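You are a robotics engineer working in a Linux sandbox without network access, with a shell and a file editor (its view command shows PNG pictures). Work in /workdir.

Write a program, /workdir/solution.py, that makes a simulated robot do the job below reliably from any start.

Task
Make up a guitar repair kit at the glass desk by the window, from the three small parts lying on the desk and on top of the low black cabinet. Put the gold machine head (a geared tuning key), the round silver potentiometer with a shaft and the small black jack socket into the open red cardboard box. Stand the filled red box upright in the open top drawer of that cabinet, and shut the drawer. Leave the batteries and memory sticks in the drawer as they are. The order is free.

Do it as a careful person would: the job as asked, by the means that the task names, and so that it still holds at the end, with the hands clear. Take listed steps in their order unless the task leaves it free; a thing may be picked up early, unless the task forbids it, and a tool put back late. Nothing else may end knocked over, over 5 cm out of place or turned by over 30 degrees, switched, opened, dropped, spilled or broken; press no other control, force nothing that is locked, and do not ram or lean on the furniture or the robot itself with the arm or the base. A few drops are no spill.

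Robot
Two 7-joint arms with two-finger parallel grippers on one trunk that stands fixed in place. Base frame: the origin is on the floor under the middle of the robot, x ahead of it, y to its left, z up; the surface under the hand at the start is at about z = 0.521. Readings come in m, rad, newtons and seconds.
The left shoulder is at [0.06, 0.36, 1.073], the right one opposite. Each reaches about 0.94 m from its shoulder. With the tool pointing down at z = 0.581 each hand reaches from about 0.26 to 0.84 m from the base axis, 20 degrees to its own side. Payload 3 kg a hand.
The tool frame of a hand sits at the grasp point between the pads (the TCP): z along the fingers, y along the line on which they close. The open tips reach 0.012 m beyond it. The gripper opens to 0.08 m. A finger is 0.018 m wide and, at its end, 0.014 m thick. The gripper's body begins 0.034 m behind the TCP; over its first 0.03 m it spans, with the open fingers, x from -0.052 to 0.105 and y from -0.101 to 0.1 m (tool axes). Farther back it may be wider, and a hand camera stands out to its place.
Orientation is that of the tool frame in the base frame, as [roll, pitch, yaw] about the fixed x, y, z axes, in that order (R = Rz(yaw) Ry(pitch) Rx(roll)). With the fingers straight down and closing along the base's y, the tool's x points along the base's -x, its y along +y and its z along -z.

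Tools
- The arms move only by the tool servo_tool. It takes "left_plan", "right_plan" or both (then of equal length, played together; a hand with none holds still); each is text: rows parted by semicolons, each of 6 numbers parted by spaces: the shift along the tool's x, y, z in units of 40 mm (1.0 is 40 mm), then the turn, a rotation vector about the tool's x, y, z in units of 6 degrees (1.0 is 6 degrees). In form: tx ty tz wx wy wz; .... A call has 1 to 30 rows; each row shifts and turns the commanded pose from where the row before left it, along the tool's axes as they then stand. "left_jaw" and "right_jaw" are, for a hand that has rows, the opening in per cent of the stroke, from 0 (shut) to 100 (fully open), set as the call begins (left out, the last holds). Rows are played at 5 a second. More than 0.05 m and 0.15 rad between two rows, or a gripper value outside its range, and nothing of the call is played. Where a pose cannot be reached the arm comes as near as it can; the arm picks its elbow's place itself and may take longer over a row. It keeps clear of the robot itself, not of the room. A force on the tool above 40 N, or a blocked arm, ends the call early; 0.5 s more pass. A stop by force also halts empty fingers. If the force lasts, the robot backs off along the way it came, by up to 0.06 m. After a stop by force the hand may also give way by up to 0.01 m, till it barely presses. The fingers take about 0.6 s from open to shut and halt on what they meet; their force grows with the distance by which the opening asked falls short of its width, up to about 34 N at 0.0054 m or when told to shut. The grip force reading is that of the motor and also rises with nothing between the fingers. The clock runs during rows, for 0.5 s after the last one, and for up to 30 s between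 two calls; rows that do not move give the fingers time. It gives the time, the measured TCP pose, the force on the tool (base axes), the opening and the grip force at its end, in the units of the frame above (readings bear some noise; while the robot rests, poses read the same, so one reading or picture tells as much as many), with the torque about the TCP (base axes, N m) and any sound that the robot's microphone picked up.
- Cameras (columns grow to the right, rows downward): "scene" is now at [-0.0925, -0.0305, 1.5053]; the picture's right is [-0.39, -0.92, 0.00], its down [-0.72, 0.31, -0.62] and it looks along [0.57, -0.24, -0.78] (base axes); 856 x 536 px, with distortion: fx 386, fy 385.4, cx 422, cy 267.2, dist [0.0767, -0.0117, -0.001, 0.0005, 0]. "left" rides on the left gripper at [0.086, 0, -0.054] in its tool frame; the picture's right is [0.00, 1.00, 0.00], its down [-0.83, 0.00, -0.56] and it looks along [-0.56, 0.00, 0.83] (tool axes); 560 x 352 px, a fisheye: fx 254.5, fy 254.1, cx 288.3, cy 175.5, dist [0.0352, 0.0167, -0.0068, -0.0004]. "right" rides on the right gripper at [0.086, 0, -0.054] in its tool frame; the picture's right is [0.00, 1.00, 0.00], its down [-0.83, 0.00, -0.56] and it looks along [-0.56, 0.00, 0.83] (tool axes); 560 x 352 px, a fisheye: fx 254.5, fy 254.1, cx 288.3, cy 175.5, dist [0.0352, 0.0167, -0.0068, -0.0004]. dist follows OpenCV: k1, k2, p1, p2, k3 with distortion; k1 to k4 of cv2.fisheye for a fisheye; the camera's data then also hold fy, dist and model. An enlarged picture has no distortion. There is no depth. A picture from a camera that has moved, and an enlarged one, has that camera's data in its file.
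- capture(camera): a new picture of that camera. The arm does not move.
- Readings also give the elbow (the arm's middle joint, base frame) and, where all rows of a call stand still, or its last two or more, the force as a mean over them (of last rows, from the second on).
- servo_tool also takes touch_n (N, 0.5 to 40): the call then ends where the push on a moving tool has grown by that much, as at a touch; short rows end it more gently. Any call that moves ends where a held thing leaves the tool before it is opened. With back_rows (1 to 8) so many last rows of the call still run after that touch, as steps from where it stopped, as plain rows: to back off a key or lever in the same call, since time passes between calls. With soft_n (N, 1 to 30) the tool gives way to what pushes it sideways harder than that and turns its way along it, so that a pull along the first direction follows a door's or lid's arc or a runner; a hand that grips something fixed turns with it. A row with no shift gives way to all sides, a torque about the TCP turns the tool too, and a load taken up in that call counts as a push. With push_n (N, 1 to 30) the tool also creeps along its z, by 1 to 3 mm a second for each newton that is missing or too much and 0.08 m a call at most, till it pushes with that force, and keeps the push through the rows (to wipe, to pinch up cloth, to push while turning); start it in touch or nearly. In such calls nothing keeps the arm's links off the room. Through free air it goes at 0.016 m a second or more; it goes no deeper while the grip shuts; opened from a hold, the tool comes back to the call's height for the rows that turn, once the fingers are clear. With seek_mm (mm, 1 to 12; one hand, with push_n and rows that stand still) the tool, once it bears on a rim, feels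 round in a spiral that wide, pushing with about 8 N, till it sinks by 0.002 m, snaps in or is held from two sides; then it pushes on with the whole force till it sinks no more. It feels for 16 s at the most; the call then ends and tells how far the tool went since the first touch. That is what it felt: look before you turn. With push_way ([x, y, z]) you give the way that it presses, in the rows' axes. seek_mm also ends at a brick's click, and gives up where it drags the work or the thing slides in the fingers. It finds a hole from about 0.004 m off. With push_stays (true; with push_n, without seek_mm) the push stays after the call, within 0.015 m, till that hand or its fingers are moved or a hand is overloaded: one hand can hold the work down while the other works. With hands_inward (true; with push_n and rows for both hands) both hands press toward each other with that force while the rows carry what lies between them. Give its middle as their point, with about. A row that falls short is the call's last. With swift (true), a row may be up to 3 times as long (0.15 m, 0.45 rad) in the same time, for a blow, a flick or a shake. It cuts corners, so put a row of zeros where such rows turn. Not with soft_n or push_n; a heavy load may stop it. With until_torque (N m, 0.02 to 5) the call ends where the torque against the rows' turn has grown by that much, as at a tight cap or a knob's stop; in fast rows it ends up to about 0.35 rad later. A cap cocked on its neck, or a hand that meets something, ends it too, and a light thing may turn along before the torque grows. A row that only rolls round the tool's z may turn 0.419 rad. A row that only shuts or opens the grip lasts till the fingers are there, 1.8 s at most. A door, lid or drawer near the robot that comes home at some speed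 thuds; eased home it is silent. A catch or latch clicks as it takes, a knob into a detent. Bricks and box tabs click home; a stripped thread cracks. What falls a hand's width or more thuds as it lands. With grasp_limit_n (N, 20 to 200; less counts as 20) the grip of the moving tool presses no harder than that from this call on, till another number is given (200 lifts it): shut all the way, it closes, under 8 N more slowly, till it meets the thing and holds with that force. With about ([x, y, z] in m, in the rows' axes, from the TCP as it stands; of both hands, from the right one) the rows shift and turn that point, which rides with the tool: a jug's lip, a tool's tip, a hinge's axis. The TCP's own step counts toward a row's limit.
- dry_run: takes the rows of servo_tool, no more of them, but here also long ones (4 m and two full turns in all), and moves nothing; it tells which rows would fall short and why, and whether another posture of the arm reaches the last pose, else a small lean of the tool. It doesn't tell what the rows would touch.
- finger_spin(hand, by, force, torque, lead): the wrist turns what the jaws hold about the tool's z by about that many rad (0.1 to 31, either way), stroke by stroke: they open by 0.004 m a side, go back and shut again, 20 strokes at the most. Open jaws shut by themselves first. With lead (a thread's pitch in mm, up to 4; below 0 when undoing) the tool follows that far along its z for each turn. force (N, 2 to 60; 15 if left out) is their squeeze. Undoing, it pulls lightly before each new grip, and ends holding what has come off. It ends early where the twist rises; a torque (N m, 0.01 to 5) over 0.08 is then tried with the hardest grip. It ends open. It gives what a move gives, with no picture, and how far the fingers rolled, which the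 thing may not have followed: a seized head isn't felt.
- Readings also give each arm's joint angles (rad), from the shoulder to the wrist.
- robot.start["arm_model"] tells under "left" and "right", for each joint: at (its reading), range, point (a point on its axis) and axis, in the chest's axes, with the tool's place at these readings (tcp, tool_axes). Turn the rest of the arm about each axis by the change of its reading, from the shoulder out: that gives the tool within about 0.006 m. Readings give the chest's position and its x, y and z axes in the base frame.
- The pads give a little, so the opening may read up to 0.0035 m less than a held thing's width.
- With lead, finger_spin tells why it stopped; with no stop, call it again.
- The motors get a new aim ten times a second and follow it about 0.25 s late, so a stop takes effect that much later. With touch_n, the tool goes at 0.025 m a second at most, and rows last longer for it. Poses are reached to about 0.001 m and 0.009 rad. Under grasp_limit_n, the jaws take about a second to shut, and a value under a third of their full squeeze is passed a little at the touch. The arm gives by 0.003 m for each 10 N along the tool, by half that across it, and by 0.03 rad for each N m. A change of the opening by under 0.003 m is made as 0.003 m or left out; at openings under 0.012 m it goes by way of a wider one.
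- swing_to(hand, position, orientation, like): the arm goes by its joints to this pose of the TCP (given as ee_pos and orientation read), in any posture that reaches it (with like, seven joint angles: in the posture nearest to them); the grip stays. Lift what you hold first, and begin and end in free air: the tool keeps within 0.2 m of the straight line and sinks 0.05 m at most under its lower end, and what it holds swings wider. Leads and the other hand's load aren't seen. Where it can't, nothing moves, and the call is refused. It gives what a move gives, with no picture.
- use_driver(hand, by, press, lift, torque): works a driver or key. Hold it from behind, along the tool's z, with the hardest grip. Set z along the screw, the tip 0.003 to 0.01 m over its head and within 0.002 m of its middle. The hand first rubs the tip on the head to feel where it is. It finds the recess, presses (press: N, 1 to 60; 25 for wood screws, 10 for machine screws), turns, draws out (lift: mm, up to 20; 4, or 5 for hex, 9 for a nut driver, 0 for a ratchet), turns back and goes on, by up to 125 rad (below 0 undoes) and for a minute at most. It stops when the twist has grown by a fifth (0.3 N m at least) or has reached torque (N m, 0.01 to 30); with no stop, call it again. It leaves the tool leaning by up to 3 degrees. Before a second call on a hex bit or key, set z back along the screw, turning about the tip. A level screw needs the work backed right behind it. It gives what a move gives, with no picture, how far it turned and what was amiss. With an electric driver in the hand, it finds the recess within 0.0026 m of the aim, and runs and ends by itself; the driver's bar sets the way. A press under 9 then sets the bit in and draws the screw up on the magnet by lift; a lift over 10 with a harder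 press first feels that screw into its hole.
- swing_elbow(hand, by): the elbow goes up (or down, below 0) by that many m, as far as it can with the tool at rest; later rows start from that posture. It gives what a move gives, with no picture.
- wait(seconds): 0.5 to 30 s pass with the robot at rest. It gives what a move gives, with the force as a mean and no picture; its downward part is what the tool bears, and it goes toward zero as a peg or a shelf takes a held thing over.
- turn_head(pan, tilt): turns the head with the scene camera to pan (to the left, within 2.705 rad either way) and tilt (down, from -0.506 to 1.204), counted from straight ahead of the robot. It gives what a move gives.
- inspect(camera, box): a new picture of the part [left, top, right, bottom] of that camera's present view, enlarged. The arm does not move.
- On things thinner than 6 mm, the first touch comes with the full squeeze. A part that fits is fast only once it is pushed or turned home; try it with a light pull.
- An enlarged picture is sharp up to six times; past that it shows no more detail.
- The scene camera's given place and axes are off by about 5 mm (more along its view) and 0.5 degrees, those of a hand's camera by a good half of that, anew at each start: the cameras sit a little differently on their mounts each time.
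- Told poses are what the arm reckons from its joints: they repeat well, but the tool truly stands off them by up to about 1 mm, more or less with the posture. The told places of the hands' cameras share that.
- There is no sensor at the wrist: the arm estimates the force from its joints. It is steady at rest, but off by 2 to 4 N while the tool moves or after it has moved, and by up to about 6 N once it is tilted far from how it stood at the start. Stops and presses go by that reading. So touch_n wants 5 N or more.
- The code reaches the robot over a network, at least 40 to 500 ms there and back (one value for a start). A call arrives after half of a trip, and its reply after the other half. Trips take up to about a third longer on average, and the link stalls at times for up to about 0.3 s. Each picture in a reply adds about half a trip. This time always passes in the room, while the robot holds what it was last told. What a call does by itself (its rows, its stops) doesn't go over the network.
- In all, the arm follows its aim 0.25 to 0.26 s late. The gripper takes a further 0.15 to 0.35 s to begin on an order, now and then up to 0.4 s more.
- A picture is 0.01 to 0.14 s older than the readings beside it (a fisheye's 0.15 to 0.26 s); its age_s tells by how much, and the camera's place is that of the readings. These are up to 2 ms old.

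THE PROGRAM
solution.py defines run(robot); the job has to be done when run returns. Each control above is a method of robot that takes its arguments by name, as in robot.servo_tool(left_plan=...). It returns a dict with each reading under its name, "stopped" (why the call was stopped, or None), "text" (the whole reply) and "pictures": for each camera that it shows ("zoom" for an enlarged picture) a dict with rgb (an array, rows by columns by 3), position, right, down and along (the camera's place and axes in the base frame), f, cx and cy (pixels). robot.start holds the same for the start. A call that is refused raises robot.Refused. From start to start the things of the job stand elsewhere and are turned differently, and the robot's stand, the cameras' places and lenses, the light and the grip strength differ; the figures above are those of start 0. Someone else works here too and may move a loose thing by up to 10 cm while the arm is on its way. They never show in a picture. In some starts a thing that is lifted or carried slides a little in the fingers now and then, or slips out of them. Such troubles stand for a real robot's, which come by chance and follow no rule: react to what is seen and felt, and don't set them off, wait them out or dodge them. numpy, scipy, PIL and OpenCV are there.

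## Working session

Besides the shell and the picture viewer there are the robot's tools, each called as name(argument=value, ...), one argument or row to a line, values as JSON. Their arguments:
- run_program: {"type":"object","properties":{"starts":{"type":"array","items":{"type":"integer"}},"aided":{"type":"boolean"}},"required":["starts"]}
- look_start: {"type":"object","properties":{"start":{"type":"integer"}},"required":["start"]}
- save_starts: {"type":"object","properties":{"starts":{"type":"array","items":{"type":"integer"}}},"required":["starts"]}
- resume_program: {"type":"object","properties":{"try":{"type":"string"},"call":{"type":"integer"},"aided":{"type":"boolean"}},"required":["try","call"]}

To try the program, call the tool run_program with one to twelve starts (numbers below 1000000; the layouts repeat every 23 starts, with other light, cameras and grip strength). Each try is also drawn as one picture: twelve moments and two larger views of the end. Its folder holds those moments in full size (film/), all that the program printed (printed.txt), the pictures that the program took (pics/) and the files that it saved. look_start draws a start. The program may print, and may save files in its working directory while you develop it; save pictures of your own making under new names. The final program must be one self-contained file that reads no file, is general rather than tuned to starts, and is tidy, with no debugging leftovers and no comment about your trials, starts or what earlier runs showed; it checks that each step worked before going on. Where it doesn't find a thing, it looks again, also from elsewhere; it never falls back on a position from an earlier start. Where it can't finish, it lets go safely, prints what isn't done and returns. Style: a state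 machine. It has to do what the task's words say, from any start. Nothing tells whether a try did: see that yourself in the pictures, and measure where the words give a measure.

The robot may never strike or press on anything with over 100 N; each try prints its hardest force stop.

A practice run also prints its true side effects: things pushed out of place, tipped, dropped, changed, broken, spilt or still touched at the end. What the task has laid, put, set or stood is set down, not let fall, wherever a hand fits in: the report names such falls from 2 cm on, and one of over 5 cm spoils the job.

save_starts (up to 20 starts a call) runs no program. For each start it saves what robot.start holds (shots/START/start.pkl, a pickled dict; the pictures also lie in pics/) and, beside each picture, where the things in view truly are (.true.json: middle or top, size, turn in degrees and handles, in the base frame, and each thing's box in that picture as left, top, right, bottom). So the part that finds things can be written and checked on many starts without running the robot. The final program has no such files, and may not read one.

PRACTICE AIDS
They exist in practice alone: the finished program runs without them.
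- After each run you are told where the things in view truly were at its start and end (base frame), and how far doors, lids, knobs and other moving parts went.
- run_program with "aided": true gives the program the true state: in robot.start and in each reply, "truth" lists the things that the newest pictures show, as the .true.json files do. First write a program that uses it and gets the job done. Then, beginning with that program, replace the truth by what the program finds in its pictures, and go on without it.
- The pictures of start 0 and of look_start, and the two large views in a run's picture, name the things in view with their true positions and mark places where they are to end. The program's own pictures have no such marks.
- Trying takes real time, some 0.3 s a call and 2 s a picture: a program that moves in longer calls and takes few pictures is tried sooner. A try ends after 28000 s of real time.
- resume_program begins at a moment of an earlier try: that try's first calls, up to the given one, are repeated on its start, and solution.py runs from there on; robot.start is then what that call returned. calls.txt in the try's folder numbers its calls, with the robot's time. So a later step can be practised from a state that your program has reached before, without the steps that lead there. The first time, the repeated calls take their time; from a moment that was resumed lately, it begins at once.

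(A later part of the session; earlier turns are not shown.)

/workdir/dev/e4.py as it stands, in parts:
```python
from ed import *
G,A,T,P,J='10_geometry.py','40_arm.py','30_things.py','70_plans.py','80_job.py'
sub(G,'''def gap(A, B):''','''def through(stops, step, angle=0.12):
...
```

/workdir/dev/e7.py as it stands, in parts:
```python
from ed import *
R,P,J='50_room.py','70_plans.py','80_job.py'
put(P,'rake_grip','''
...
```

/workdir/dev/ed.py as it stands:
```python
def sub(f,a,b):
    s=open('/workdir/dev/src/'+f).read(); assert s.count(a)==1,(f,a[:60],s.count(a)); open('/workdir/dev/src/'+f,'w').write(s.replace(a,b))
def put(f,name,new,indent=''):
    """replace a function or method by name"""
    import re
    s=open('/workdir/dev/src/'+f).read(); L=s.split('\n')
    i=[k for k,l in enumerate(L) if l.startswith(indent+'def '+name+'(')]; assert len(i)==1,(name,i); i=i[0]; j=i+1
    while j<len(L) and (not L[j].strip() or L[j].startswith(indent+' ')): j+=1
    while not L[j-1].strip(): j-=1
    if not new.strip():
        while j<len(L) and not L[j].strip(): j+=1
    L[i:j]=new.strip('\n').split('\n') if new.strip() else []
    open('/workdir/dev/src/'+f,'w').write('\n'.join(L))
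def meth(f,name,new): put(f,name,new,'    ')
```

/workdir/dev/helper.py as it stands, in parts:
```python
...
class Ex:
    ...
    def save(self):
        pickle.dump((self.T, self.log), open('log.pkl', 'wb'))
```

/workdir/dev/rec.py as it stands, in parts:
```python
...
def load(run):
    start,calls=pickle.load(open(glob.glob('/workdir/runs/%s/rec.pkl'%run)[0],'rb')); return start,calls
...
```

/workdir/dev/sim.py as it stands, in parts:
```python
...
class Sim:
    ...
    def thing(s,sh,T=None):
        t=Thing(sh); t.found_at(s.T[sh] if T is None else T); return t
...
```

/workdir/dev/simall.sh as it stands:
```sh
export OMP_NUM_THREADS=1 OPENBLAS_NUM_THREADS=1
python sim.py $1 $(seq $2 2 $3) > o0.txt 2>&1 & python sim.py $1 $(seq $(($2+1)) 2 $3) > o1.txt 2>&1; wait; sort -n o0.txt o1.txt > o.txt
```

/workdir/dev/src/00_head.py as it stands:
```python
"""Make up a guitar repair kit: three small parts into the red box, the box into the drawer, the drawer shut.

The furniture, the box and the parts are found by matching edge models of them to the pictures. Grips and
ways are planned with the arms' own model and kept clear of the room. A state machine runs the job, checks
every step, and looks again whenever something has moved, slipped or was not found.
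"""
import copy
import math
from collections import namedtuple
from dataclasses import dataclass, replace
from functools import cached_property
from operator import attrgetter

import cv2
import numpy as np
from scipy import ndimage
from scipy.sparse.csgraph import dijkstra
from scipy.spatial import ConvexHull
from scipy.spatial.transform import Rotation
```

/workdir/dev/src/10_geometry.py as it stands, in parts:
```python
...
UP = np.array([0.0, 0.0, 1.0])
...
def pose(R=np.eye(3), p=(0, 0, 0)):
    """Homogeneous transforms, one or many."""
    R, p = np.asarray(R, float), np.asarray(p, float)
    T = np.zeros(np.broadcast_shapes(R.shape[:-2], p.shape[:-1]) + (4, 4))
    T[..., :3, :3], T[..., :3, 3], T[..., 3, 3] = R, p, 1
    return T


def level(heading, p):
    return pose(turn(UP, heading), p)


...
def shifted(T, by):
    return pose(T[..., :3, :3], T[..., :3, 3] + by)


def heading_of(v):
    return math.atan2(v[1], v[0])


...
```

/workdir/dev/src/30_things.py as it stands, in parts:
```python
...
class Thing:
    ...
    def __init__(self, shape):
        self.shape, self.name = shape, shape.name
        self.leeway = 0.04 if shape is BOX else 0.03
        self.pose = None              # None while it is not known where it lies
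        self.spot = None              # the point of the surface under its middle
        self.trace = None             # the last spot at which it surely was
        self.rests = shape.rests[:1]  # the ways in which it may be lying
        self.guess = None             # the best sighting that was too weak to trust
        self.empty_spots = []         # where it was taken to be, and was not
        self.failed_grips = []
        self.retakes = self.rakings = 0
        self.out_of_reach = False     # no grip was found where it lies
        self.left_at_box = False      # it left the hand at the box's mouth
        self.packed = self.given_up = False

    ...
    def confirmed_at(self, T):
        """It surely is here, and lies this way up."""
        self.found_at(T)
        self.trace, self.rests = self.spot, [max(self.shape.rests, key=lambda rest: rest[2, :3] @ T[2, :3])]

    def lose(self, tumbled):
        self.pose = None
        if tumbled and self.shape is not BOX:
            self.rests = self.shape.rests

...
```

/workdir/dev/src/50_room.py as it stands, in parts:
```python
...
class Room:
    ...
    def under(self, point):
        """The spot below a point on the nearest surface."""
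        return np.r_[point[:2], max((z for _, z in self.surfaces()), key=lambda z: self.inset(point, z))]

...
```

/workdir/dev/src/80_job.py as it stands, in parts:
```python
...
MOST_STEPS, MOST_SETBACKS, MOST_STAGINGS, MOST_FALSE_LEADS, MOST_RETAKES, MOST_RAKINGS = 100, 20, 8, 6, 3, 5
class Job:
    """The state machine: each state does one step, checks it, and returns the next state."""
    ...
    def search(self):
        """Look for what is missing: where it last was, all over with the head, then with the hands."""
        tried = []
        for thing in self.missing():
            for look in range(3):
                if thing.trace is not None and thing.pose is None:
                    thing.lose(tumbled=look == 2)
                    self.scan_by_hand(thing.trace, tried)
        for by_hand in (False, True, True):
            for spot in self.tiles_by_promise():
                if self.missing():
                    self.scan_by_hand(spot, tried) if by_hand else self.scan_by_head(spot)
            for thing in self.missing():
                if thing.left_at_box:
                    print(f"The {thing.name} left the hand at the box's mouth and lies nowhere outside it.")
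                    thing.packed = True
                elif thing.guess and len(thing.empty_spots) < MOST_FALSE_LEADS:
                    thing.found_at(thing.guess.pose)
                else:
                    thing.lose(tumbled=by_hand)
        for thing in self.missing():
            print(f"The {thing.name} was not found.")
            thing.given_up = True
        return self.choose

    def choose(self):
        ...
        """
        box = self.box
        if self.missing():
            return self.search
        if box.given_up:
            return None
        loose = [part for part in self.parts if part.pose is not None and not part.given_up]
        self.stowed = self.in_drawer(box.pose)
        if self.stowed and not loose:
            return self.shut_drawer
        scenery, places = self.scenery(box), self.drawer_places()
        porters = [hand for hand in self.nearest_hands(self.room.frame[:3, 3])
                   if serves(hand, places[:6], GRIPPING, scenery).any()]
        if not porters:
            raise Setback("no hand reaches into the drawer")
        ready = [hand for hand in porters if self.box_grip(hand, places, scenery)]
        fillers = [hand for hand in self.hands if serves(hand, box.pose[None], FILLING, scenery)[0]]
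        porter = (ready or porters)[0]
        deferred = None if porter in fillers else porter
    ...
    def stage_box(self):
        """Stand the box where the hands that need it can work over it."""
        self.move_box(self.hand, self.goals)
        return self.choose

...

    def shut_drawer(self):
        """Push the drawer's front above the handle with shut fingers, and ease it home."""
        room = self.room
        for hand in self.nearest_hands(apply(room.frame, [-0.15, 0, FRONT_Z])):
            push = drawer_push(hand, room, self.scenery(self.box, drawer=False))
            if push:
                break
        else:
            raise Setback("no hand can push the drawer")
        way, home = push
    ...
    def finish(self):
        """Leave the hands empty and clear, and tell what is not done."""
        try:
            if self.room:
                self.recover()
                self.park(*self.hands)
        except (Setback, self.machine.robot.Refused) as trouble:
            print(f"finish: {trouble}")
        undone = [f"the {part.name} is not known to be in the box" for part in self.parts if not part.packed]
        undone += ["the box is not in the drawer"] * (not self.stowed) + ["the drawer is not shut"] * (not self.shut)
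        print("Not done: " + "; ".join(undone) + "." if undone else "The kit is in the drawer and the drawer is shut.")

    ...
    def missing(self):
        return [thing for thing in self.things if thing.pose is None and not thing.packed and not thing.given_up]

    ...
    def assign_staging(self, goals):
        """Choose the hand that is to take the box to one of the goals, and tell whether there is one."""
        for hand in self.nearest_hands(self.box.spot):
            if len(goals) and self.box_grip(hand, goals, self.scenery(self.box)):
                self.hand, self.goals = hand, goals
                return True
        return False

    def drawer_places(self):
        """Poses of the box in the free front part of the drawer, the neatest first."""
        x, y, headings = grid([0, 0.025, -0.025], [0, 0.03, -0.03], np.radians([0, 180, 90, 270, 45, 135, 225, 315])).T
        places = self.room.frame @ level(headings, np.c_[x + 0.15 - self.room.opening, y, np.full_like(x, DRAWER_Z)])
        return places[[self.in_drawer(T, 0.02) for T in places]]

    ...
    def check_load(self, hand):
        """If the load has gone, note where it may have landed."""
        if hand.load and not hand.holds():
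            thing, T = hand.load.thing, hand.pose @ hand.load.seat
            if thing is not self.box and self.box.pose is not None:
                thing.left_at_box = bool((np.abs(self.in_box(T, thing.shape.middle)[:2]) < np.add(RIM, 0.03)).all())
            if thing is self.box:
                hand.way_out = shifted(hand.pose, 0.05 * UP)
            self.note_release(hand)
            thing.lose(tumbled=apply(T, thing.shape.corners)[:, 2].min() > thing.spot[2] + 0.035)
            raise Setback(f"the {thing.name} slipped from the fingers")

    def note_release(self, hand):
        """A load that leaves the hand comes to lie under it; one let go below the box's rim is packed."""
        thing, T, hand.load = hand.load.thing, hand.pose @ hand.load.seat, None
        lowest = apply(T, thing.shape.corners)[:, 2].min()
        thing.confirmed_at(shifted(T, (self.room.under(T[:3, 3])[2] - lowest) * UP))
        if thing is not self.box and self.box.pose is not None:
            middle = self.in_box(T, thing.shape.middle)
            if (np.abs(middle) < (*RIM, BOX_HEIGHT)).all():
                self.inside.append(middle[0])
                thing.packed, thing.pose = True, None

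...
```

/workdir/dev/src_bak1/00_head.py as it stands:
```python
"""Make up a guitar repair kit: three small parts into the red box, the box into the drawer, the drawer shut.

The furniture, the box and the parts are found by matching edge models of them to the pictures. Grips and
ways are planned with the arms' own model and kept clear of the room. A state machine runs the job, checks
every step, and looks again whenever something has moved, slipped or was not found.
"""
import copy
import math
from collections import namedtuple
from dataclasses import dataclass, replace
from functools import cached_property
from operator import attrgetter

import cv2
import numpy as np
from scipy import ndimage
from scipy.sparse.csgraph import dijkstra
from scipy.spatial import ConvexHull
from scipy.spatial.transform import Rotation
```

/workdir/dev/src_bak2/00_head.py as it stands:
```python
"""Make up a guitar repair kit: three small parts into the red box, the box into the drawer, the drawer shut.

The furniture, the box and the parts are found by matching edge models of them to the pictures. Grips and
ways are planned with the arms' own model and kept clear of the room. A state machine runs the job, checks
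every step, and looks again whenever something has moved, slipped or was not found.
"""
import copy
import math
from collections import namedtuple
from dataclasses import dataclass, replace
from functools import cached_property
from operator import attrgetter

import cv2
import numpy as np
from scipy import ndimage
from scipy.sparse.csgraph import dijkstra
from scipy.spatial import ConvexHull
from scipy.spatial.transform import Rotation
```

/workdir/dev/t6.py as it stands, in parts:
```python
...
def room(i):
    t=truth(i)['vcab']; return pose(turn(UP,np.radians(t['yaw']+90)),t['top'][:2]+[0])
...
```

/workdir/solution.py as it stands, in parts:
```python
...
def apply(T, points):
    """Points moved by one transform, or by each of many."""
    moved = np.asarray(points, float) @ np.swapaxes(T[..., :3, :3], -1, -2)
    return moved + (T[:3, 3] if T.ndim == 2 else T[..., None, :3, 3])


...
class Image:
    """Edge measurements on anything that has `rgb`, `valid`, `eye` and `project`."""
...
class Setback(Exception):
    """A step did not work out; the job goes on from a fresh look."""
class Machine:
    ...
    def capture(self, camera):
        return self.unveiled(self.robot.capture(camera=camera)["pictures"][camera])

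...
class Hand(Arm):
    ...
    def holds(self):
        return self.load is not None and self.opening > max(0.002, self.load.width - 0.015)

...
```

```bash
cd /workdir; python - <<'E'
from PIL import Image
d='runs/053_start177/pics/'
ims=[Image.open(d+n+'.png').convert('RGB') for n in ['234_left','250_left','255_left']]
W=Image.new('RGB',(3*560,352))
for i,im in enumerate(ims): W.paste(im,(i*560,0))
W.save('dev/v177.png')
E
cat > dev/stub_where.py <<'E'
def run(robot):
    s = robot.start
    print({k: s[k] for k in s if k.startswith("left_") or k == "stopped"})
    for t in robot.capture(camera="left").get("truth") or []:
        if any(w in t["name"] for w in ("machine head", "tea box", "jack", "potent")):
            print(t)
E
cp dev/stub_where.py solution.py
```

```text
(no output)
```

resume_program(
  try="runs/053_start177",
  call=209,
  aided=true,
)

```text
start 177: the program ran to its end; ended at 404 s after 1 calls; force stops 0; side effects: shelf tea box3 was dropped, not set down; tea box was let fall 23 cm into its place; picture: runs/054_start177/film.png
truly, at the start (base frame, m): spare machine head middle [0.937, 0.227, 0.708], turned -165.0 degrees; tea box middle [0.534, 0.319, 0.789], turned 174.0 degrees; two hundred fifty k potentiometer middle [0.326, 0.585, 0.765], turned -101.0 degrees; jack socket middle [0.447, 0.668, 0.758], turned 65.0 degrees; vcab top [0.719, 0.1, 0.521], turned -45.0 degrees; vase cabinet top drawer middle [0.678, 0.058, 0.563], slid to 0.3 (shut 0.0, open 0.328); desk lamp arm middle [0.583, 0.708, 1.136], turned to -0.0 degrees (shut -25.0, open 20.0); desk lamp switch middle [0.641, 0.59, 0.791], turned to 7.0 degrees (shut -7.0, open 7.0); desk lamp middle [0.671, 0.62, 0.933], turned 45.0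 degrees
truly, at the end (base frame, m): tea box middle [0.665, 0.091, 0.56], turned -139.0 degrees; vcab top [0.719, 0.1, 0.521], turned -45.0 degrees; vase cabinet top drawer middle [0.678, 0.058, 0.563], slid to 0.3 (shut 0.0, open 0.328); vase cabinet lock middle [0.66, -0.15, 0.555], turned to 0.0 degrees (shut 0.0, open 90.0); memory stick middle [0.813, 0.221, 0.525], turned -47.0 degrees; memory stick middle [0.797, 0.239, 0.525], turned -46.0 degrees; nine volt battery middle [0.879, 0.182, 0.543], turned -37.0 degrees; memory stick middle [0.778, 0.255, 0.525], turned -47.0 degrees; memory stick middle [0.761, 0.272, 0.525], turned -44.0 degrees; nine volt battery middle [0.901, 0.158, 0.543], turned -44.0 degrees
truly, parts that move: vase cabinet top drawer slides from 0 (shut) to 328 (open) mm: 300 at the start, 300 to 300 on the way, 300 at the end; desk lamp arm turns from -25 (shut) to 20 (open) degrees: -0 at the start, -0 to -0 on the way, -0 at the end; desk lamp switch turns from -7 (shut) to 7 (open) degrees: 7 at the start, 7 to 7 on the way, 7 at the end; outer tower top drawer slides from 0 (shut) to 296 (open) mm: 0 at the start, 0 to 0 on the way, 0 at the end; vase cabinet middle drawer slides from 0 (shut) to 328 (open) mm: 0 at the start, 0 to 0 on the way, 0 at the end; vase cabinet lock turns from 0 (shut) to 90 (open) degrees: -0 at the start, -0 to -0 on the way, 0 at the end
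{'stopped': None, 'left_ee_pos': [0.6686, 0.0746, 0.8136], 'left_orientation': [-3.138, -0.011, 0.758], 'left_contact_force': [-1.5, 0.3, 1.8], 'left_mean force': [-1.63, 0.19, 1.74], 'left_torque': [-0.23, -0.31, 0.02], 'left_grip_width': 0.0, 'left_grip_force': 21.0, 'left_joint angles': [0.449, 0.719, -0.009, 1.709, -0.007, 0.716, -1.937], 'left_elbow': [0.304, 0.2441, 1.257]}
{'name': 'spare machine head', 'centre': [0.658, 0.066, 0.553], 'size': [0.018, 0.043, 0.036], 'yaw': -67.0, 'tilt': 0, 'foot_top_z': [0.535, 0.571]}
{'name': 'tea box', 'centre': [0.665, 0.091, 0.56], 'size': [0.14, 0.066, 0.078], 'yaw': -139.0, 'tilt': 0, 'foot_top_z': [0.521, 0.599]}
{'name': 'two hundred fifty k potentiometer', 'centre': [0.651, 0.067, 0.539], 'size': [0.024, 0.029, 0.03], 'yaw': -81.0, 'tilt': 0, 'foot_top_z': [0.524, 0.554]}
{'name': 'jack socket', 'centre': [0.673, 0.1, 0.532], 'size': [0.018, 0.032, 0.016], 'yaw': -25.0, 'tilt': 0, 'foot_top_z': [0.524, 0.54]}
```

```bash
cd /workdir; cp dev/final_v3.py solution.py; cmp solution.py dev/final_v3.py && echo restored
```

```text
restored
```

View /workdir/dev/v177.png

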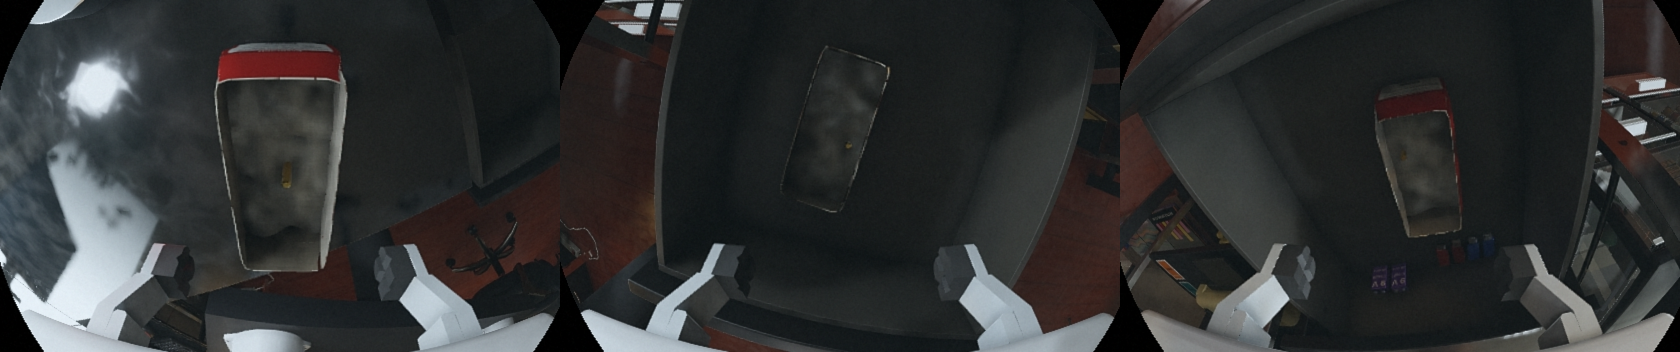

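```bash
cd /workdir/dev; cat build.py; cat devtools.py; ls; ls ../shots | head -50 | tr '\n' ' '
```

```text
import glob,sys
src=''.join(open(f).read().rstrip('\n')+'\n'+('\n' if f.endswith('00_head.py') else '\n\n') for f in sorted(glob.glob('/workdir/dev/src/*.py'))).rstrip('\n')+'\n'
for f in sys.argv[1:]: src+='\n\n'+open('/workdir/dev/'+f).read()
open('/workdir/solution.py','w').write(src); print(len(src.split('\n')),'lines')
# ---- development only
import pickle, time, builtins, traceback
NAMES={'machine head':'spare machine head','red box':'tea box','potentiometer':'two hundred fifty k potentiometer','jack socket':'jack socket'}
LOG=[]
def note(*a): LOG.append(' '.join(str(x) for x in a))
class Recorder:
    def __init__(self, robot):
        self._robot, self.start, self.Refused, self.calls, self.truth = robot, robot.start, robot.Refused, [], {}
        self.see(robot.start)
    def see(self, r):
        for t in r.get('truth') or []:
            old = self.truth.get(t['name'])
            if old and (t['name'] in NAMES.values() or 'drawer' in t['name']) and 'centre' in t and np.abs(np.subtract(old['centre'], t['centre'])).max() > 0.004: note('      truth', t['name'][:8], t['centre'], t.get('yaw'), t.get('tilt'), t.get('now', ''))
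            self.truth[t['name']] = t
    def __getattr__(self, name):
        def call(**kw):
            try: r = getattr(self._robot, name)(**kw)
            except self.Refused as e:
                self.calls.append((name, kw, str(e))); note('   #%d REFUSED' % len(self.calls), name, e); raise
            self.calls.append((name, kw, r)); self.see(r)
            extra = [l[:100] for l in r['text'].split('\n') if 'heard' in l or 'short' in l]
            if r.get('stopped') or extra:
                h = 'left' if 'left_plan' in kw or kw.get('hand') == 'left' else 'right'
                note('   #%d' % len(self.calls), name, str(r.get('stopped'))[:90], extra, r.get(h + '_ee_pos'), r.get(h + '_grip_width'))
            return r
        return call
def run(robot):
    rec = Recorder(robot); t0 = time.time(); job = Job(rec)
    snaps = []
    def wrap(name):
        f = getattr(job, name)
        def g(*a):
            note('#%d t=%.0f' % (len(rec.calls), time.time() - t0), name, job.hand.name if job.hand and name in ('pick_part', 'stow_box') else '', job.part.name if name == 'pick_part' else '')
            snaps.append((len(rec.calls), name, job.room and dict(vars(job.room)), [(t.pose, t.packed) for t in (job.box, *job.parts)]))
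            try: return f(*a)
            except Setback as e: note('   SETBACK', e); raise
        g.__name__ = name; setattr(job, name, g)
    for n in 'survey search stage_box pick_part draw_nearer rake_part put_part check_box stow_box shut_drawer recover finish'.split(): wrap(n)
    match = Shape.match
    def m(self, view, spot, span, rests):
        sc, T = match(self, view, spot, span, rests); t = rec.truth.get(NAMES[self.name])
        if sc > 0.13 or span == 0.03 or span == 0.04:
            mid = apply(T, (self.corners.min(0) + self.corners.max(0)) / 2)
            note('    #%d match' % len(rec.calls), self.name[:7], '%.2f' % sc, 'span', span, 'v%d r%d' % (len(view), len(rests)), mid.round(3), 'up %.2f' % T[2, 2], *(('err', ((mid - t['centre']) * 1000).round(), round((np.degrees(heading_of(T[:, 0])) - t['yaw'] + 90) % 180 - 90)) if t else ()))
        return sc, T
    Shape.match = m
    take = job.take
    def tk(hand, thing, grip):
        try: take(hand, thing, grip)
        finally: note('    #%d take' % len(rec.calls), hand.name, thing.name[:7], grip.pose[:3, 3].round(3), 'sweep %.0f' % (grip.sweep * 1000), 'tilt %.2f bite %.1f width %.1f got %.1f short %.3f' % (np.arccos(min(1, -grip.pose[2, 2])), grip.bite * 1000, grip.width * 1000, hand.opening * 1000, hand.shortfall(grip.pose)))
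    job.take = tk
    sw = job.sweep
    def links(hand):
        return '%s links %.3f' % (hand.joints.round(2), clearance(hand.balls(hand.joints, np.zeros((0, 4))), job.room.furniture() + job.room.fixtures()))
    def sweep(hand, part, stroke):
        note('    #%d sweep planned' % len(rec.calls), stroke.posture.round(2), 'is', links(hand))
        n = len(rec.calls)
        try: sw(hand, part, stroke)
        finally:
            for name, kw, r in rec.calls[n:]:
                q = np.array(r[hand.name + '_joint angles'])
                note('       ', name, r[hand.name + '_ee_pos'], q.round(2), 'links %.3f' % clearance(hand.balls(q, np.zeros((0, 4))), job.room.furniture() + job.room.fixtures()), r[hand.name + '_contact_force'], r[hand.name + '_grip_width'])
            note('    expected', part.spot.round(3))
    job.sweep = sweep
    vd = job.view_cabinet
    def v(hand): r = vd(hand); note("    drawer", round(job.room.opening, 3), job.room.frame[:2, 3].round(3), r and job.room.measure_drawer(r)); return r
    job.view_cabinet = v
    try: job.run()
    except Exception: note(traceback.format_exc()); print('CRASH')
    finally:
        Shape.match = match; note('t=%.0f' % (time.time() - t0))
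        open('dev.txt', 'w').write('\n'.join(LOG) + '\n'); LOG.clear()
        pickle.dump((rec.start, rec.calls), open('rec.pkl', 'wb')); pickle.dump(snaps, open('snaps.pkl', 'wb'))
base.py
build.py
cand0.pkl
cand1.pkl
chk.py
collect.py
devtools.py
drop.py
e1.py
e2.py
e3.py
e4.py
e5.py
e6.py
e7.py
ed.py
exp1.py
exp2.py
exp3.py
final_v1.py
final_v2.py
final_v3.py
force1.py
helper.py
inside.py
inside_025.png
lib.py
m111.png
missed.png
missed.py
o.txt
o0.txt
o1.txt
o_m1.txt
o_m2.txt
rec.py
replay.py
resume1.py
room0.py
rows.pkl
shapes0.py
sim.py
simall.sh
src
src_bak1
src_bak2
state_010_start16_64.pkl
state_010_start19_73.pkl
state_010_start5_75.pkl
stub_down.py
stub_inside.py
stub_where.py
t1.py
t10.py
t11.py
t12.py
t13.py
t14.py
t15.py
t16.py
t17.py
t18.py
t19.py
t2.py
t20.py
t21.py
t22.py
t23.py
t24.py
t25.py
t26.py
t27.py
t28.py
t29.py
t3.py
t30.py
t31.py
t32.py
t33.py
t34.py
t35.py
t36.py
t37.py
t38.py
t39.py
t4.py
t40.py
t41.py
t42.py
t43.py
t44.py
t45.py
t46.py
t47.py
t48.py
t5.py
t6.py
t7.py
t8.py
t9.py
v156.png
v177.png
0 1 10 11 12 13 14 15 16 17 18 19 2 20 21 22 3 4 5 6 7 8 9 
```

```bash
cd /workdir; sed -n 288,438p solution.py
```

```text
# ---------------------------------------------------------------- the things of the job

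def block(x0, x1, y0, y1, z0, z1):
    """Corners of a block, given in mm."""
    return grid([x0, x1], [y0, y1], [z0, z1]) / 1000


def rod(a, b, radius):
    """Corners of a round rod from a to b, given in mm."""
    a, b = np.array(a, float), np.array(b, float)
    ring = turn(b - a, np.arange(16) * np.pi / 8) @ [radius, 0, 0]
    return np.r_[a + ring, b + ring] / 1000


class Shape:
    """A rigid thing made of convex solids, as it looks and as it lies."""

    def __init__(self, name, solids, lines=(), paint=None, spacing=0.001):
        self.name, self.paint, self.spacing = name, paint, spacing
        self.corners = np.vstack(solids)
        self.radius = float(np.linalg.norm(np.ptp(self.corners, axis=0))) / 2
        hulls = [ConvexHull(corners) for corners in solids]
        self.planes = [np.unique(hull.equations.round(6), axis=0) for hull in hulls]
        cones = np.vstack([np.insert(hull.points[hull.simplices], 3, hull.points.mean(0), axis=1) for hull in hulls])
        self.middle = np.average(cones.mean(1), 0, np.abs(np.linalg.det(cones[:, :3] - cones[:, 3:])))
        edges = [(np.array(a) / 1000, np.array(b) / 1000, UP, UP, True) for a, b in lines]
        skin = []
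        for hull in hulls:
            for i, (triangle, normal) in enumerate(zip(hull.points[hull.simplices], hull.equations[:, :3])):
                n = math.ceil(np.linalg.norm(np.ptp(triangle, axis=0)) / spacing)
                mix = np.array([[a, b, n - a - b] for a in range(n + 1) for b in range(n + 1 - a)]) / n
                skin.append(np.c_[mix @ triangle, np.tile(normal, (len(mix), 1))])
                for k, j in enumerate(hull.neighbors[i]):
                    other = hull.equations[j, :3]
                    if i < j and normal @ other < 0.995:
                        edges.append((*np.delete(triangle, k, 0), normal, other, normal @ other < 0.6))
        rows = []
        for a, b, left, right, sharp in edges:
            n = max(1, round(np.linalg.norm(b - a) / spacing))
            rows += [np.r_[a + (b - a) * (i + 0.5) / n, unit(b - a), left, right, sharp] for i in range(n)]
        rows, skin = self.outside(np.array(rows)), self.outside(np.vstack(skin))
        self.points, self.along, self.left, self.right, sharp = np.split(rows, [3, 6, 9, 12], axis=1)
        self.sharp = sharp[:, 0] > 0
        cells = np.c_[skin[:, :3] / (2 * spacing), skin[:, 3:] * 3].round()
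        self.skin, self.normals = np.split(skin[np.unique(cells, axis=0, return_index=True)[1]], 2, axis=1)
        self.rests = self.resting_poses()

    def outside(self, rows):
        for planes in self.planes:
            rows = rows[(rows[:, :3] @ planes[:, :3].T + planes[:, 3]).max(1) > -3e-4]
        return rows

    def resting_poses(self):
        """The ways in which it can lie on a level surface, standing upright first."""
        planes = np.unique(ConvexHull(self.corners).equations.round(6), axis=0)
        heights = -(planes[:, :3] @ self.middle + planes[:, 3])
        downs = [-UP]
        for down, height in sorted(zip(planes[:, :3], heights), key=lambda face: face[1]):
            foot = self.middle + height * down
            if (planes[:, :3] @ foot + planes[:, 3]).max() < 2e-4 and max(down @ d for d in downs) < 0.9:
                downs.append(down)
        rests = [Rotation.align_vectors([-UP], [down])[0].as_matrix() for down in downs]
        return [pose(R, [*-(R @ self.middle)[:2], -(self.corners @ R[2]).min()]) for R in rests]

    def crossing(self, starts, ways):
        """Where lines first enter and last leave it, in lengths of their directions."""
        first, last = np.inf, -np.inf
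        for planes in self.planes:
            rate = ways @ planes[:, :3].T + 1e-12
            cross = -(starts @ planes[:, :3].T + planes[:, 3] + 3e-4) / rate
            enter, leave = np.where(rate < 0, cross, -np.inf).max(-1), np.where(rate > 0, cross, np.inf).min(-1)
            first = np.minimum(first, np.where(enter < leave, enter, np.inf))
            last = np.maximum(last, np.where(enter < leave, leave, -np.inf))
        return first, last

    def outline(self, T, eye):
        """Points and directions, in its own frame, of the edges that show at pose T."""
        eye = (eye - T[:3, 3]) @ T[:3, :3]
        sight = eye - self.points
        left, right = (sight * self.left).sum(1) > 0, (sight * self.right).sum(1) > 0
        seen = np.flatnonzero((left != right) | (left & self.sharp))
        seen = seen[self.crossing(self.points[seen], sight[seen])[1] <= 0]
        return self.points[seen], self.along[seen]

    def likeness(self, image, T):
        """How well an image shows it at pose T: by crisp edges, by its colour and by calm surroundings."""
        points, along = self.outline(T, image.eye)
        valid = np.float32(image.valid)
        seen = sample(valid, image.project(apply(T, points))).mean()
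        crisp = (image.support(T, points, along, 0.8) - image.support(T, points, along, 7)).mean() / max(seen, 0.6)
        eye = (image.eye - T[:3, 3]) @ T[:3, :3]
        uv = image.project(apply(T, self.skin[(unit(eye - self.skin) * self.normals).sum(1) > 0.15]))
        colours = sample(np.float32(image.rgb), uv)[sample(valid, uv) > 0.5]
        if len(colours) < 10:
            return 0.0
        figure = cv2.fillConvexPoly(np.ones(valid.shape, np.uint8), cv2.convexHull(np.int32(uv)), 0)
        away, detail = cv2.distanceTransform(figure, cv2.DIST_L2, 3), image.sharp[..., 2]
        busy = detail[(away > 7) & (away < 33)].mean() / max(detail[away < 3].mean(), 0.01)
        return float(max(crisp, 0) * self.paint(colours) * np.clip(1.2 - busy, 0.3, 1))

    def polish(self, image, T, span):
        """The best level shift and turn of pose T."""
        for scale, blur in ((1, 2.0), (0.5, 1.2), (0.2, 0.8)):
            poses = nudged(T, scale * moves_within(span, span, span / self.radius * 1.3))
            T = poses[image.support(poses, *self.outline(T, image.eye), blur).mean(1).argmax()]
        return T

    def plan_of(self, view, spot, span, cell):
        """The part of a view in which it shows if it lies within `span` of a spot."""
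        centre = spot + UP * (BOX_HEIGHT if self is BOX else 0.01)
        slope = np.linalg.norm((view.eye - centre)[:2]) / max(view.eye[2] - centre[2], 0.03)
        return Plan(view, centre, span + self.radius * (1.2 + min(slope, 2.5)), cell * self.spacing)

    def guesses(self, view, spot, span, rests):
        """Rough poses near a spot that fit a view's edges: a few for the first way of lying, one for each other."""
        rough = self.plan_of(view, spot, span, 0.8)
        edges, n = smooth(rough.edges, 1.5), round(span / rough.cell)
        shifts = np.lib.stride_tricks.sliding_window_view(np.pad(edges, ((n, n), (n, n), (0, 0))),
                                                          (2 * n + 1, 2 * n + 1), (0, 1))[..., ::2, ::2]
        headings, fits, poses = np.arange(0, np.pi if self is BOX else 2 * np.pi, 0.13), [], []
        for rest in rests:
            for T in level(headings, spot) @ rest:
                points, along = self.outline(T, view.eye)
                uv, wanted = rough.strokes(apply(T, points), along @ T[:3, :3].T)
                u, v = np.clip(uv.round().astype(int), 0, 2 * rough.half).T
                scores = np.tensordot(np.float32(wanted), shifts[v, u], 2) / len(u)
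                row, column = np.unravel_index(scores.argmax(), scores.shape)
                fits.append(scores[row, column])
                poses.append(shifted(T, rough.cell * np.array([2 * column - n, 2 * row - n, 0])))
        fits = np.reshape(fits, (len(rests), -1))
        best = {*np.argsort(-fits[0])[:4], *(fits.argmax(1) + len(headings) * np.arange(len(rests)))}
        return [poses[i] for i in best]

    def match(self, views, spot, span, rests):
        """The likeliest pose within `span` of a spot on a surface, with its mean score in the views."""
        plans, found = [self.plan_of(view, spot, span, 0.45) for view in views], []
        for guess in (T for view in views for T in self.guesses(view, spot, span, rests)):
            poses = [self.polish(plan, guess, 3 * self.spacing) for plan in plans]
            scores = [self.likeness(plan, T) for plan, T in zip(plans, poses)]
            prior = TUMBLED_PRIOR if len(rests) > 1 and guess[2, 2] < 0.99 else 1.0
            found.append((prior * np.mean(scores), poses[np.argmax(scores)]))
        return max(found, key=lambda match: match[0])


def is_red(colours):
    return min(1.0, 0.4 + 3 * redness(colours).mean())


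def is_gold(colours):
    return min(1.4, 0.3 + 2.5 * goldness(colours).mean())
```

```bash
cd /workdir/dev; cat resume1.py | head -30; python - <<'E'
from ed import *
sub('30_things.py','''        self.left_at_box = False      # it left the hand at the box's mouth
''','''        self.dropped = False          # it slipped from the hand, and has not been set down since
        self.maybe_packed = False     # it is in the box unless it is found outside
''')
import re
s=open('src/80_job.py').read(); print(s.count('left_at_box')); open('src/80_job.py','w').write(s.replace('left_at_box','maybe_packed'))
sub('80_job.py','''print(f"The {thing.name} left the hand at the box's mouth and lies nowhere outside it.")''','''print(f"The {thing.name} is seen nowhere outside the box, and is taken to be in it.")''')
sub('80_job.py','''        if self.missing():
            return self.search
        if box.given_up:''','''        if self.missing():
            return self.check_spill if box.dropped and box in self.missing() else self.search
        if box.given_up:''')
sub('80_job.py','''        if self.stowed and not loose:
            return self.shut_drawer
''','''        if self.stowed and not loose:
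            return self.restand_box if box.dropped else self.shut_drawer
''')
sub('80_job.py','''    def shut_drawer(self):
''','''    def check_spill(self):
        """Find the box after a fall, and have the parts that were in it looked for outside it."""
        self.search()
        for part in self.parts:
            if part.packed:
                part.packed, part.maybe_packed, part.trace = False, True, self.box.spot
                part.lose(tumbled=True)
        return self.choose

    def restand_box(self):
        """Take a box that fell into the drawer again, if a hand fits round it, and stand it in its place."""
        self.box.retakes += 1
        if self.box.retakes <= MOST_RETAKES and self.assign_staging(self.drawer_places()):
            return self.stage_box
        return self.shut_drawer

    def shut_drawer(self):
''')
sub('80_job.py','''        thing, T, hand.load = hand.load.thing, hand.pose @ hand.load.seat, None
''','''        thing, T = hand.load.thing, hand.pose @ hand.load.seat
        thing.dropped, hand.load = not hand.holds(), None
''')
sub('80_job.py','''        undone += ["the box is not in the drawer"] * (not self.stowed) + ["the drawer is not shut"] * (not self.shut)
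''','''        undone += ["the box fell and was not set down again"] * self.box.dropped
        undone += ["the box is not in the drawer"] * (not self.stowed) + ["the drawer is not shut"] * (not self.shut)
''')
sub('80_job.py','''        """Stand the box where the hands that need it can work over it."""''','''        """Stand the box at one of the places chosen for it."""''')
E
grep -n "left_at_box" src/* *.py | head; python build.py; diff final_v3.py ../solution.py; awk 'length>120' ../solution.py
```

```text
_run = run
def run(robot):
    saved = pickle.load(open('/workdir/runs/022_start111/rec.pkl', 'rb'))[0]
    start = dict(saved); start.update({k: v for k, v in robot.start.items() if k != 'pictures'})
    start['pictures'] = {}
    robot.wait(seconds=0.5)
    for c in ('scene', 'left', 'right'):
        r = robot.capture(camera=c); start['pictures'][c] = r['pictures'][c]
    class Proxy:
        def __getattr__(self, n): return getattr(robot, n)
    p = Proxy(); p.start = start
    init = Job.__init__
    def i2(self, r): init(self, r); self.parts[0].packed = True; self.inside.append(-0.015)
    Job.__init__ = i2
    try: _run(p)
    finally: Job.__init__ = init
4
final_v1.py:472:        self.left_at_box = False      # it left the hand at the box's mouth
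final_v1.py:1231:                if thing.left_at_box:
final_v1.py:1312:        part.left_at_box = False
final_v1.py:1365:        part.pose, part.packed, part.left_at_box = None, False, True
final_v1.py:1689:                thing.left_at_box = bool((np.abs(self.in_box(T, thing.shape.middle)[:2]) < np.add(RIM, 0.03)).all())
final_v2.py:478:        self.left_at_box = False      # it left the hand at the box's mouth
final_v2.py:1286:                if thing.left_at_box:
final_v2.py:1367:        part.left_at_box = False
final_v2.py:1438:        part.pose, part.packed, part.left_at_box = None, False, True
final_v2.py:1773:                thing.left_at_box = bool((np.abs(self.in_box(T, thing.shape.middle)[:2]) < np.add(RIM, 0.03)).all())
1911 lines
478c478,479
<         self.left_at_box = False      # it left the hand at the box's mouth
---
>         self.dropped = False          # it slipped from the hand, and has not been set down since
>         self.maybe_packed = False     # it is in the box unless it is found outside
1286,1287c1287,1288
<                 if thing.left_at_box:
<                     print(f"The {thing.name} left the hand at the box's mouth and lies nowhere outside it.")
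---
>                 if thing.maybe_packed:
>                     print(f"The {thing.name} is seen nowhere outside the box, and is taken to be in it.")
1306c1307
<             return self.search
---
>             return self.check_spill if box.dropped and box in self.missing() else self.search
1312c1313
<             return self.shut_drawer
---
>             return self.restand_box if box.dropped else self.shut_drawer
1353c1354
<         """Stand the box where the hands that need it can work over it."""
---
>         """Stand the box at one of the places chosen for it."""
1367c1368
<         part.left_at_box = False
---
>         part.maybe_packed = False
1438c1439
<         part.pose, part.packed, part.left_at_box = None, False, True
---
>         part.pose, part.packed, part.maybe_packed = None, False, True
1447a1449,1464
>     def check_spill(self):
>         """Find the box after a fall, and have the parts that were in it looked for outside it."""
>         self.search()
>         for part in self.parts:
>             if part.packed:
>                 part.packed, part.maybe_packed, part.trace = False, True, self.box.spot
>                 part.lose(tumbled=True)
>         return self.choose
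> 
>     def restand_box(self):
>         """Take a box that fell into the drawer again, if a hand fits round it, and stand it in its place."""
>         self.box.retakes += 1
>         if self.box.retakes <= MOST_RETAKES and self.assign_staging(self.drawer_places()):
>             return self.stage_box
>         return self.shut_drawer
> 
1499a1517
>         undone += ["the box fell and was not set down again"] * self.box.dropped
1773c1791
<                 thing.left_at_box = bool((np.abs(self.in_box(T, thing.shape.middle)[:2]) < np.add(RIM, 0.03)).all())
---
>                 thing.maybe_packed = bool((np.abs(self.in_box(T, thing.shape.middle)[:2]) < np.add(RIM, 0.03)).all())
1782c1800,1801
<         thing, T, hand.load = hand.load.thing, hand.pose @ hand.load.seat, None
---
>         thing, T = hand.load.thing, hand.pose @ hand.load.seat
>         thing.dropped, hand.load = not hand.holds(), None
```

save_starts(
  starts=[177],
)

```text
shots/177: start.pkl, pics/000_scene.true.json, pics/000_right.true.json, pics/000_left.true.json
```

```bash
cd /workdir/dev; cat > resume2.py <<'E'
_run = run
def run(robot):
    saved = pickle.load(open('/workdir/shots/177/start.pkl', 'rb'))
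    class Proxy:
        def __getattr__(self, n): return getattr(robot, n)
    p = Proxy(); p.start = saved
    survey = Job.survey
    def s2(self):
        survey(self)
        self.machine.now = robot.start
        self.machine.head = self.machine.capture('scene')
        for part in self.parts: part.packed = True
        hand = self.hands[0]
        self.box.confirmed_at(level(heading_of(hand.pose[:, 0]), self.room.under(hand.pose[:3, 3])))
        self.box.dropped = True; self.box.lose(False); hand.way_out = shifted(hand.pose, 0.05 * UP)
        return self.recover
    Job.survey = s2
    try: _run(p)
    finally: Job.survey = survey
E
sed -i "s/for n in 'survey search stage_box/for n in 'survey search check_spill restand_box stage_box/" devtools.py; python build.py devtools.py resume2.py
```

```text
2007 lines
```

resume_program(
  try="runs/053_start177",
  call=209,
)

```text
start 177: the program ran to its end; ended at 677 s after 123 calls; force stops 0; side effects: shelf tea box3 was dropped, not set down; tea box was let fall 23 cm into its place; picture: runs/056_start177/film.png
truly, at the start (base frame, m): spare machine head middle [0.937, 0.227, 0.708], turned -165.0 degrees; tea box middle [0.534, 0.319, 0.789], turned 174.0 degrees; two hundred fifty k potentiometer middle [0.326, 0.585, 0.765], turned -101.0 degrees; jack socket middle [0.447, 0.668, 0.758], turned 65.0 degrees; vcab top [0.719, 0.1, 0.521], turned -45.0 degrees; vase cabinet top drawer middle [0.678, 0.058, 0.563], slid to 0.3 (shut 0.0, open 0.328); desk lamp arm middle [0.583, 0.708, 1.136], turned to -0.0 degrees (shut -25.0, open 20.0); desk lamp switch middle [0.641, 0.59, 0.791], turned to 7.0 degrees (shut -7.0, open 7.0); desk lamp middle [0.671, 0.62, 0.933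], turned 45.0 degrees
truly, at the end (base frame, m): vase cabinet top drawer middle [0.89, 0.27, 0.563], slid to -0.0 (shut 0.0, open 0.328); desk lamp arm middle [0.583, 0.708, 1.136], turned to -0.0 degrees (shut -25.0, open 20.0)
truly, parts that move: vase cabinet top drawer slides from 0 (shut) to 328 (open) mm: 300 at the start, -0 to 300 on the way, -0 at the end; desk lamp arm turns from -25 (shut) to 20 (open) degrees: -0 at the start, -0 to -0 on the way, -0 at the end; desk lamp switch turns from -7 (shut) to 7 (open) degrees: 7 at the start, 7 to 7 on the way, 7 at the end; vase cabinet lock turns from 0 (shut) to 90 (open) degrees: 0 at the start, 0 to 0 on the way, 0 at the end; vase cabinet middle drawer slides from 0 (shut) to 328 (open) mm: 0 at the start, 0 to 0 on the way, 0 at the end; printer power button slides from 0 (shut) to 2 (open) mm: -0 at the start, -0 to -0 on the way, -0 at the end; outer tower top drawer slides from 0 (shut) to 296 (open) mm: 0 at the start, 0 to 0 on the way, 0 at the end
The jack socket is seen nowhere outside the box, and is taken to be in it.
The potentiometer is seen nowhere outside the box, and is taken to be in it.
The machine head is seen nowhere outside the box, and is taken to be in it.
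The kit is in the drawer and the drawer is shut.
```

```bash
cd /workdir; cp dev/final_v3.py solution.py; cut -c1-170 $(ls -d runs/*_start177 | tail -1)/dev.txt | tail -50
```

```text
#0 t=0 survey  
#1 t=12 recover  
#3 t=14 check_spill  
#3 t=14 search  
    #12 match red box 0.20 span 0.07 v1 r1 [0.666 0.091 0.56 ] up 1.00
#12 t=23 search  
    #68 match jack so 0.16 span 0.028 v1 r6 [0.424 0.718 0.766] up 0.00
    #68 match potenti 0.16 span 0.028 v1 r17 [0.445 0.736 0.76 ] up -0.65
    #69 match jack so 0.20 span 0.028 v1 r6 [0.44  0.738 0.759] up 0.00
    #69 match potenti 0.15 span 0.028 v1 r17 [0.445 0.735 0.76 ] up -0.65
#73 t=211 restand_box  
#73 t=211 stage_box  
    #82 match red box 0.22 span 0.04 v1 r1 [0.669 0.088 0.56 ] up 1.00
    #86 take left red box [0.669 0.088 0.569] sweep 0 tilt 0.00 bite 10.0 width 64.0 got 64.3 short -0.068
   #90 servo_tool stopped in row 9 (left hand): the force on the tool changed by as much as was asked; the c [] [0.6688, 0.0498, 0.5688] 0.0643
    #95 match red box 0.20 span 0.04 v1 r1 [0.673 0.047 0.56 ] up 1.00
    drawer 0.3 [0.782 0.158] 0.31
#100 t=244 shut_drawer  
   #110 servo_tool stopped in row 10 (left hand): the force on the tool changed by as much as was asked; the  [] [0.702, 0.2205, 0.6576] 0.0
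    drawer 0.001 [0.777 0.167] 0.02
#117 t=282 finish  
#117 t=282 recover  
t=288
```

```bash
cd /workdir/dev; python - <<'E'
from ed import *
sub('80_job.py','''            thing.lose(tumbled=apply(T, thing.shape.corners)[:, 2].min() > thing.spot[2] + 0.035)
            raise Setback(f"the {thing.name} slipped from the fingers")
''','''            fall = apply(T, thing.shape.corners)[:, 2].min() - thing.spot[2]
            thing.lose(tumbled=fall > 0.035)
            raise Setback(f"the {thing.name} slipped from the fingers about {fall:.2f} m above the surface")
''')
E
python build.py; cp ../solution.py final_v4.py; python -m pyflakes ../solution.py 2>&1 | head; grep -n "slip" sim.py | cut -c1-220; timeout 570 bash simall.sh 2 100 129; grep -c " ok " o.txt; grep -v " ok " o.txt | cut -c1-330; grep "slip red" o.txt | cut -c1-330
```

```text
1912 lines
python3.13: No module named pyflakes
18:        s.moves=(mode>0)*rng.integers(0,3); s.slips=(mode>0)*rng.integers(0,2); s.slip_at=None; s.far=1
19:        if mode==3: s.moves=s.slips=0
71:                        s.slip_at=s.rng.integers(5,30) if s.slips and s.rng.random()<.4 else None
92:                if s.slip_at is not None and not touch_n:
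93:                    s.slip_at-=1
94:                    if s.slip_at<0: s.slips-=1; s.slip_at=None; s.log.append('slip '+sh.name); s.release(n); s.jaw[n]=0; return s.reply('left')
128:    lines=[l for l in out.getvalue().strip().split('\n') if not l.startswith('The kit') and 'slipped' not in l and 'missed' not in l]
28
102 FAIL 28s STAGE:r pick:lj pick:lp pick:lp pick:rm draw pick:rm stow:r ['moved red box', 'moved potentiometer', 'slip red box', 'fall 243'] ['hit21(servo -11 #14)'] ['The jack socket is seen nowhere outside the box, and is taken to be in it.', 'The potentiometer is seen nowhere outside the box, and is taken to be in it.', 'The
111 FAIL 2s    ['choose: there is no place for the box that the hands can work at', 'Not done: the jack socket is not known to be in the box; the potentiometer is not known to be in the box; the machine head is not known to be in the box; the box is not in the drawer; the drawer is not shut.']
100 ok 21s STAGE:l pick:lj pick:lp pick:rm draw pick:rm stow:r ['slip red box', 'fall 14']  
102 FAIL 28s STAGE:r pick:lj pick:lp pick:lp pick:rm draw pick:rm stow:r ['moved red box', 'moved potentiometer', 'slip red box', 'fall 243'] ['hit21(servo -11 #14)'] ['The jack socket is seen nowhere outside the box, and is taken to be in it.', 'The potentiometer is seen nowhere outside the box, and is taken to be in it.', 'The
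121 ok 16s STAGE:r pick:lj pick:lp pick:rm stow:r ['slip red box', 'fall 14']  
123 ok 15s STAGE:l pick:lj pick:lp stow:r pick:rm ['slip red box', 'fall 14']  
```

```bash
cd /workdir/dev; grep -E "^(102|111) " o.txt | cut -c330-900; sed -n 10,22p sim.py | cut -c1-260; grep -c . o_m2.txt; grep -E "^(102|111) " o_m2.txt | cut -c1-200; sed -n 100,135p sim.py | cut -c1-240
```

```text
e machine head is seen nowhere outside the box, and is taken to be in it.', 'choose: there is no place for the box that the hands can work at', 'Not done: the box fell and was not set down again; the box is not in the drawer; the drawer is not shut.']

        s.held={n:None for n in s.q}; s.jaw={n:.08 for n in s.q}; s.log=[]; s.inside={}; s.calls=0; s.bad=[]
        for h in s.arms.values(): h.low,h.high=h.low-.04,h.high+.04
        if mode==2:
            for sh in s.T:
                for _ in range(200):
                    o=setup(rng.integers(23)); t=[t for t in (o.box,*o.parts) if t.shape is sh][0]
                    T=level(rng.uniform(0,6.3),apply(s.room.frame,o.room.local(t.pose[:3,3])+[*rng.normal(0,.02,2),0]))
                    if s.fits(sh,T): s.T[sh]=T; break
        s.moves=(mode>0)*rng.integers(0,3); s.slips=(mode>0)*rng.integers(0,2); s.slip_at=None; s.far=1
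        if mode==3: s.moves=s.slips=0
    def thing(s,sh,T=None):
        t=Thing(sh); t.found_at(s.T[sh] if T is None else T); return t
    def fits(s,sh,T,far=.945):
92
                    s.room.opening=new
                    if new==0: return s.reply('touch')
        return s.reply()
def play(seed,mode,verbose=False):
    s=Sim(seed,mode); rng=s.rng; steps=[]
    def init(self,views): self.frame=nudged(s.room.frame,rng.normal(0,[.004,.004,.004])[None])[0]; self.lead=2; self.opening=.3+rng.normal(0,.005)
    Room.__init__=init; Room.refine=lambda *a:None; Room.measure_drawer=lambda *a,**k:max(0,s.room.opening+rng.normal(0,.004))
    Machine.unveiled=lambda self,p:None
    Machine.capture=lambda self,c:[h for h in self.hands if h.name==c][0].camera()
    Machine.picture_of=lambda self,c,r,hand=None:hand.camera() if hand else self.head
    job=Job(s); bias=rng.normal(0,.008,3)*[1,1,0]
    def see(sh,view,spot,span):
        T=s.T[sh]; mid=apply(T,sh.middle); head=view is job.machine.head
        screens=s.room.fixtures()+s.room.furniture()[:1]*int(mid[2]<.74)+([s.thing(BOX).obstacle()] if sh is not BOX else [])
        if sh in s.inside or np.abs(mid-spot)[:2].max()>span or abs(apply(T,sh.corners)[:,2].min()-spot[2])>.02 or not (head or view.shows(mid)) or not in_sight(view.eye,mid+.005*UP,screens)[0]: return .03,level(0,spot)
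        return .3,nudged(T,np.r_[bias[:2]*head+rng.normal(0,.0015,2),rng.normal(0,.02)][None])[0]
    Shape.match=lambda self,views,spot,span,rests:max((see(self,v,spot,span) for v in views),key=lambda x:x[0])
    Job.sightings=lambda self,wanted,view,centre:[Sighting(*see(t.shape,view,centre,self.room.tile),t) for t in wanted]
    for name in 'search stage_box pick_part draw_nearer rake_part put_part stow_box shut_drawer'.split():
        def wrap(name=name,f=getattr(job,name)):
            def g(): steps.append({'pick_part':'pick','stage_box':'STAGE','stow_box':'stow'}.get(name,name[:4])+(':'+job.hand.name[0]+(job.part.name[0] if name=='pick_part' else '') if name in('pick_part','stage_box','stow_box') else '')); 
            g.__name__=name; setattr(job,name,g)
        wrap()
    out=io.StringIO(); t=time.time()
    with contextlib.redirect_stdout(out):
        try: job.run()
        except Exception: print(traceback.format_exc()[-700:])
    ok=len(s.inside)==3 and s.room.opening==0 and abs(s.T[BOX][2,3]-DRAWER_Z)<.01
    lines=[l for l in out.getvalue().strip().split('\n') if not l.startswith('The kit') and 'slipped' not in l and 'missed' not in l]
    falls=[l for l in s.log if not l.startswith('fall') or abs(int(l[5:]))>8]
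    print(seed,'ok' if ok else 'FAIL',f'{time.time()-t:.0f}s',' '.join(x for x in steps if x not in('put_','revi','shut','sear')),falls or '',s.bad[:3] or '',list(dict.fromkeys(lines)) or '',flush=True)
    return s,job
if __name__=='__main__':
    for a in sys.argv[2:]: play(int(a),int(sys.argv[1]))
```

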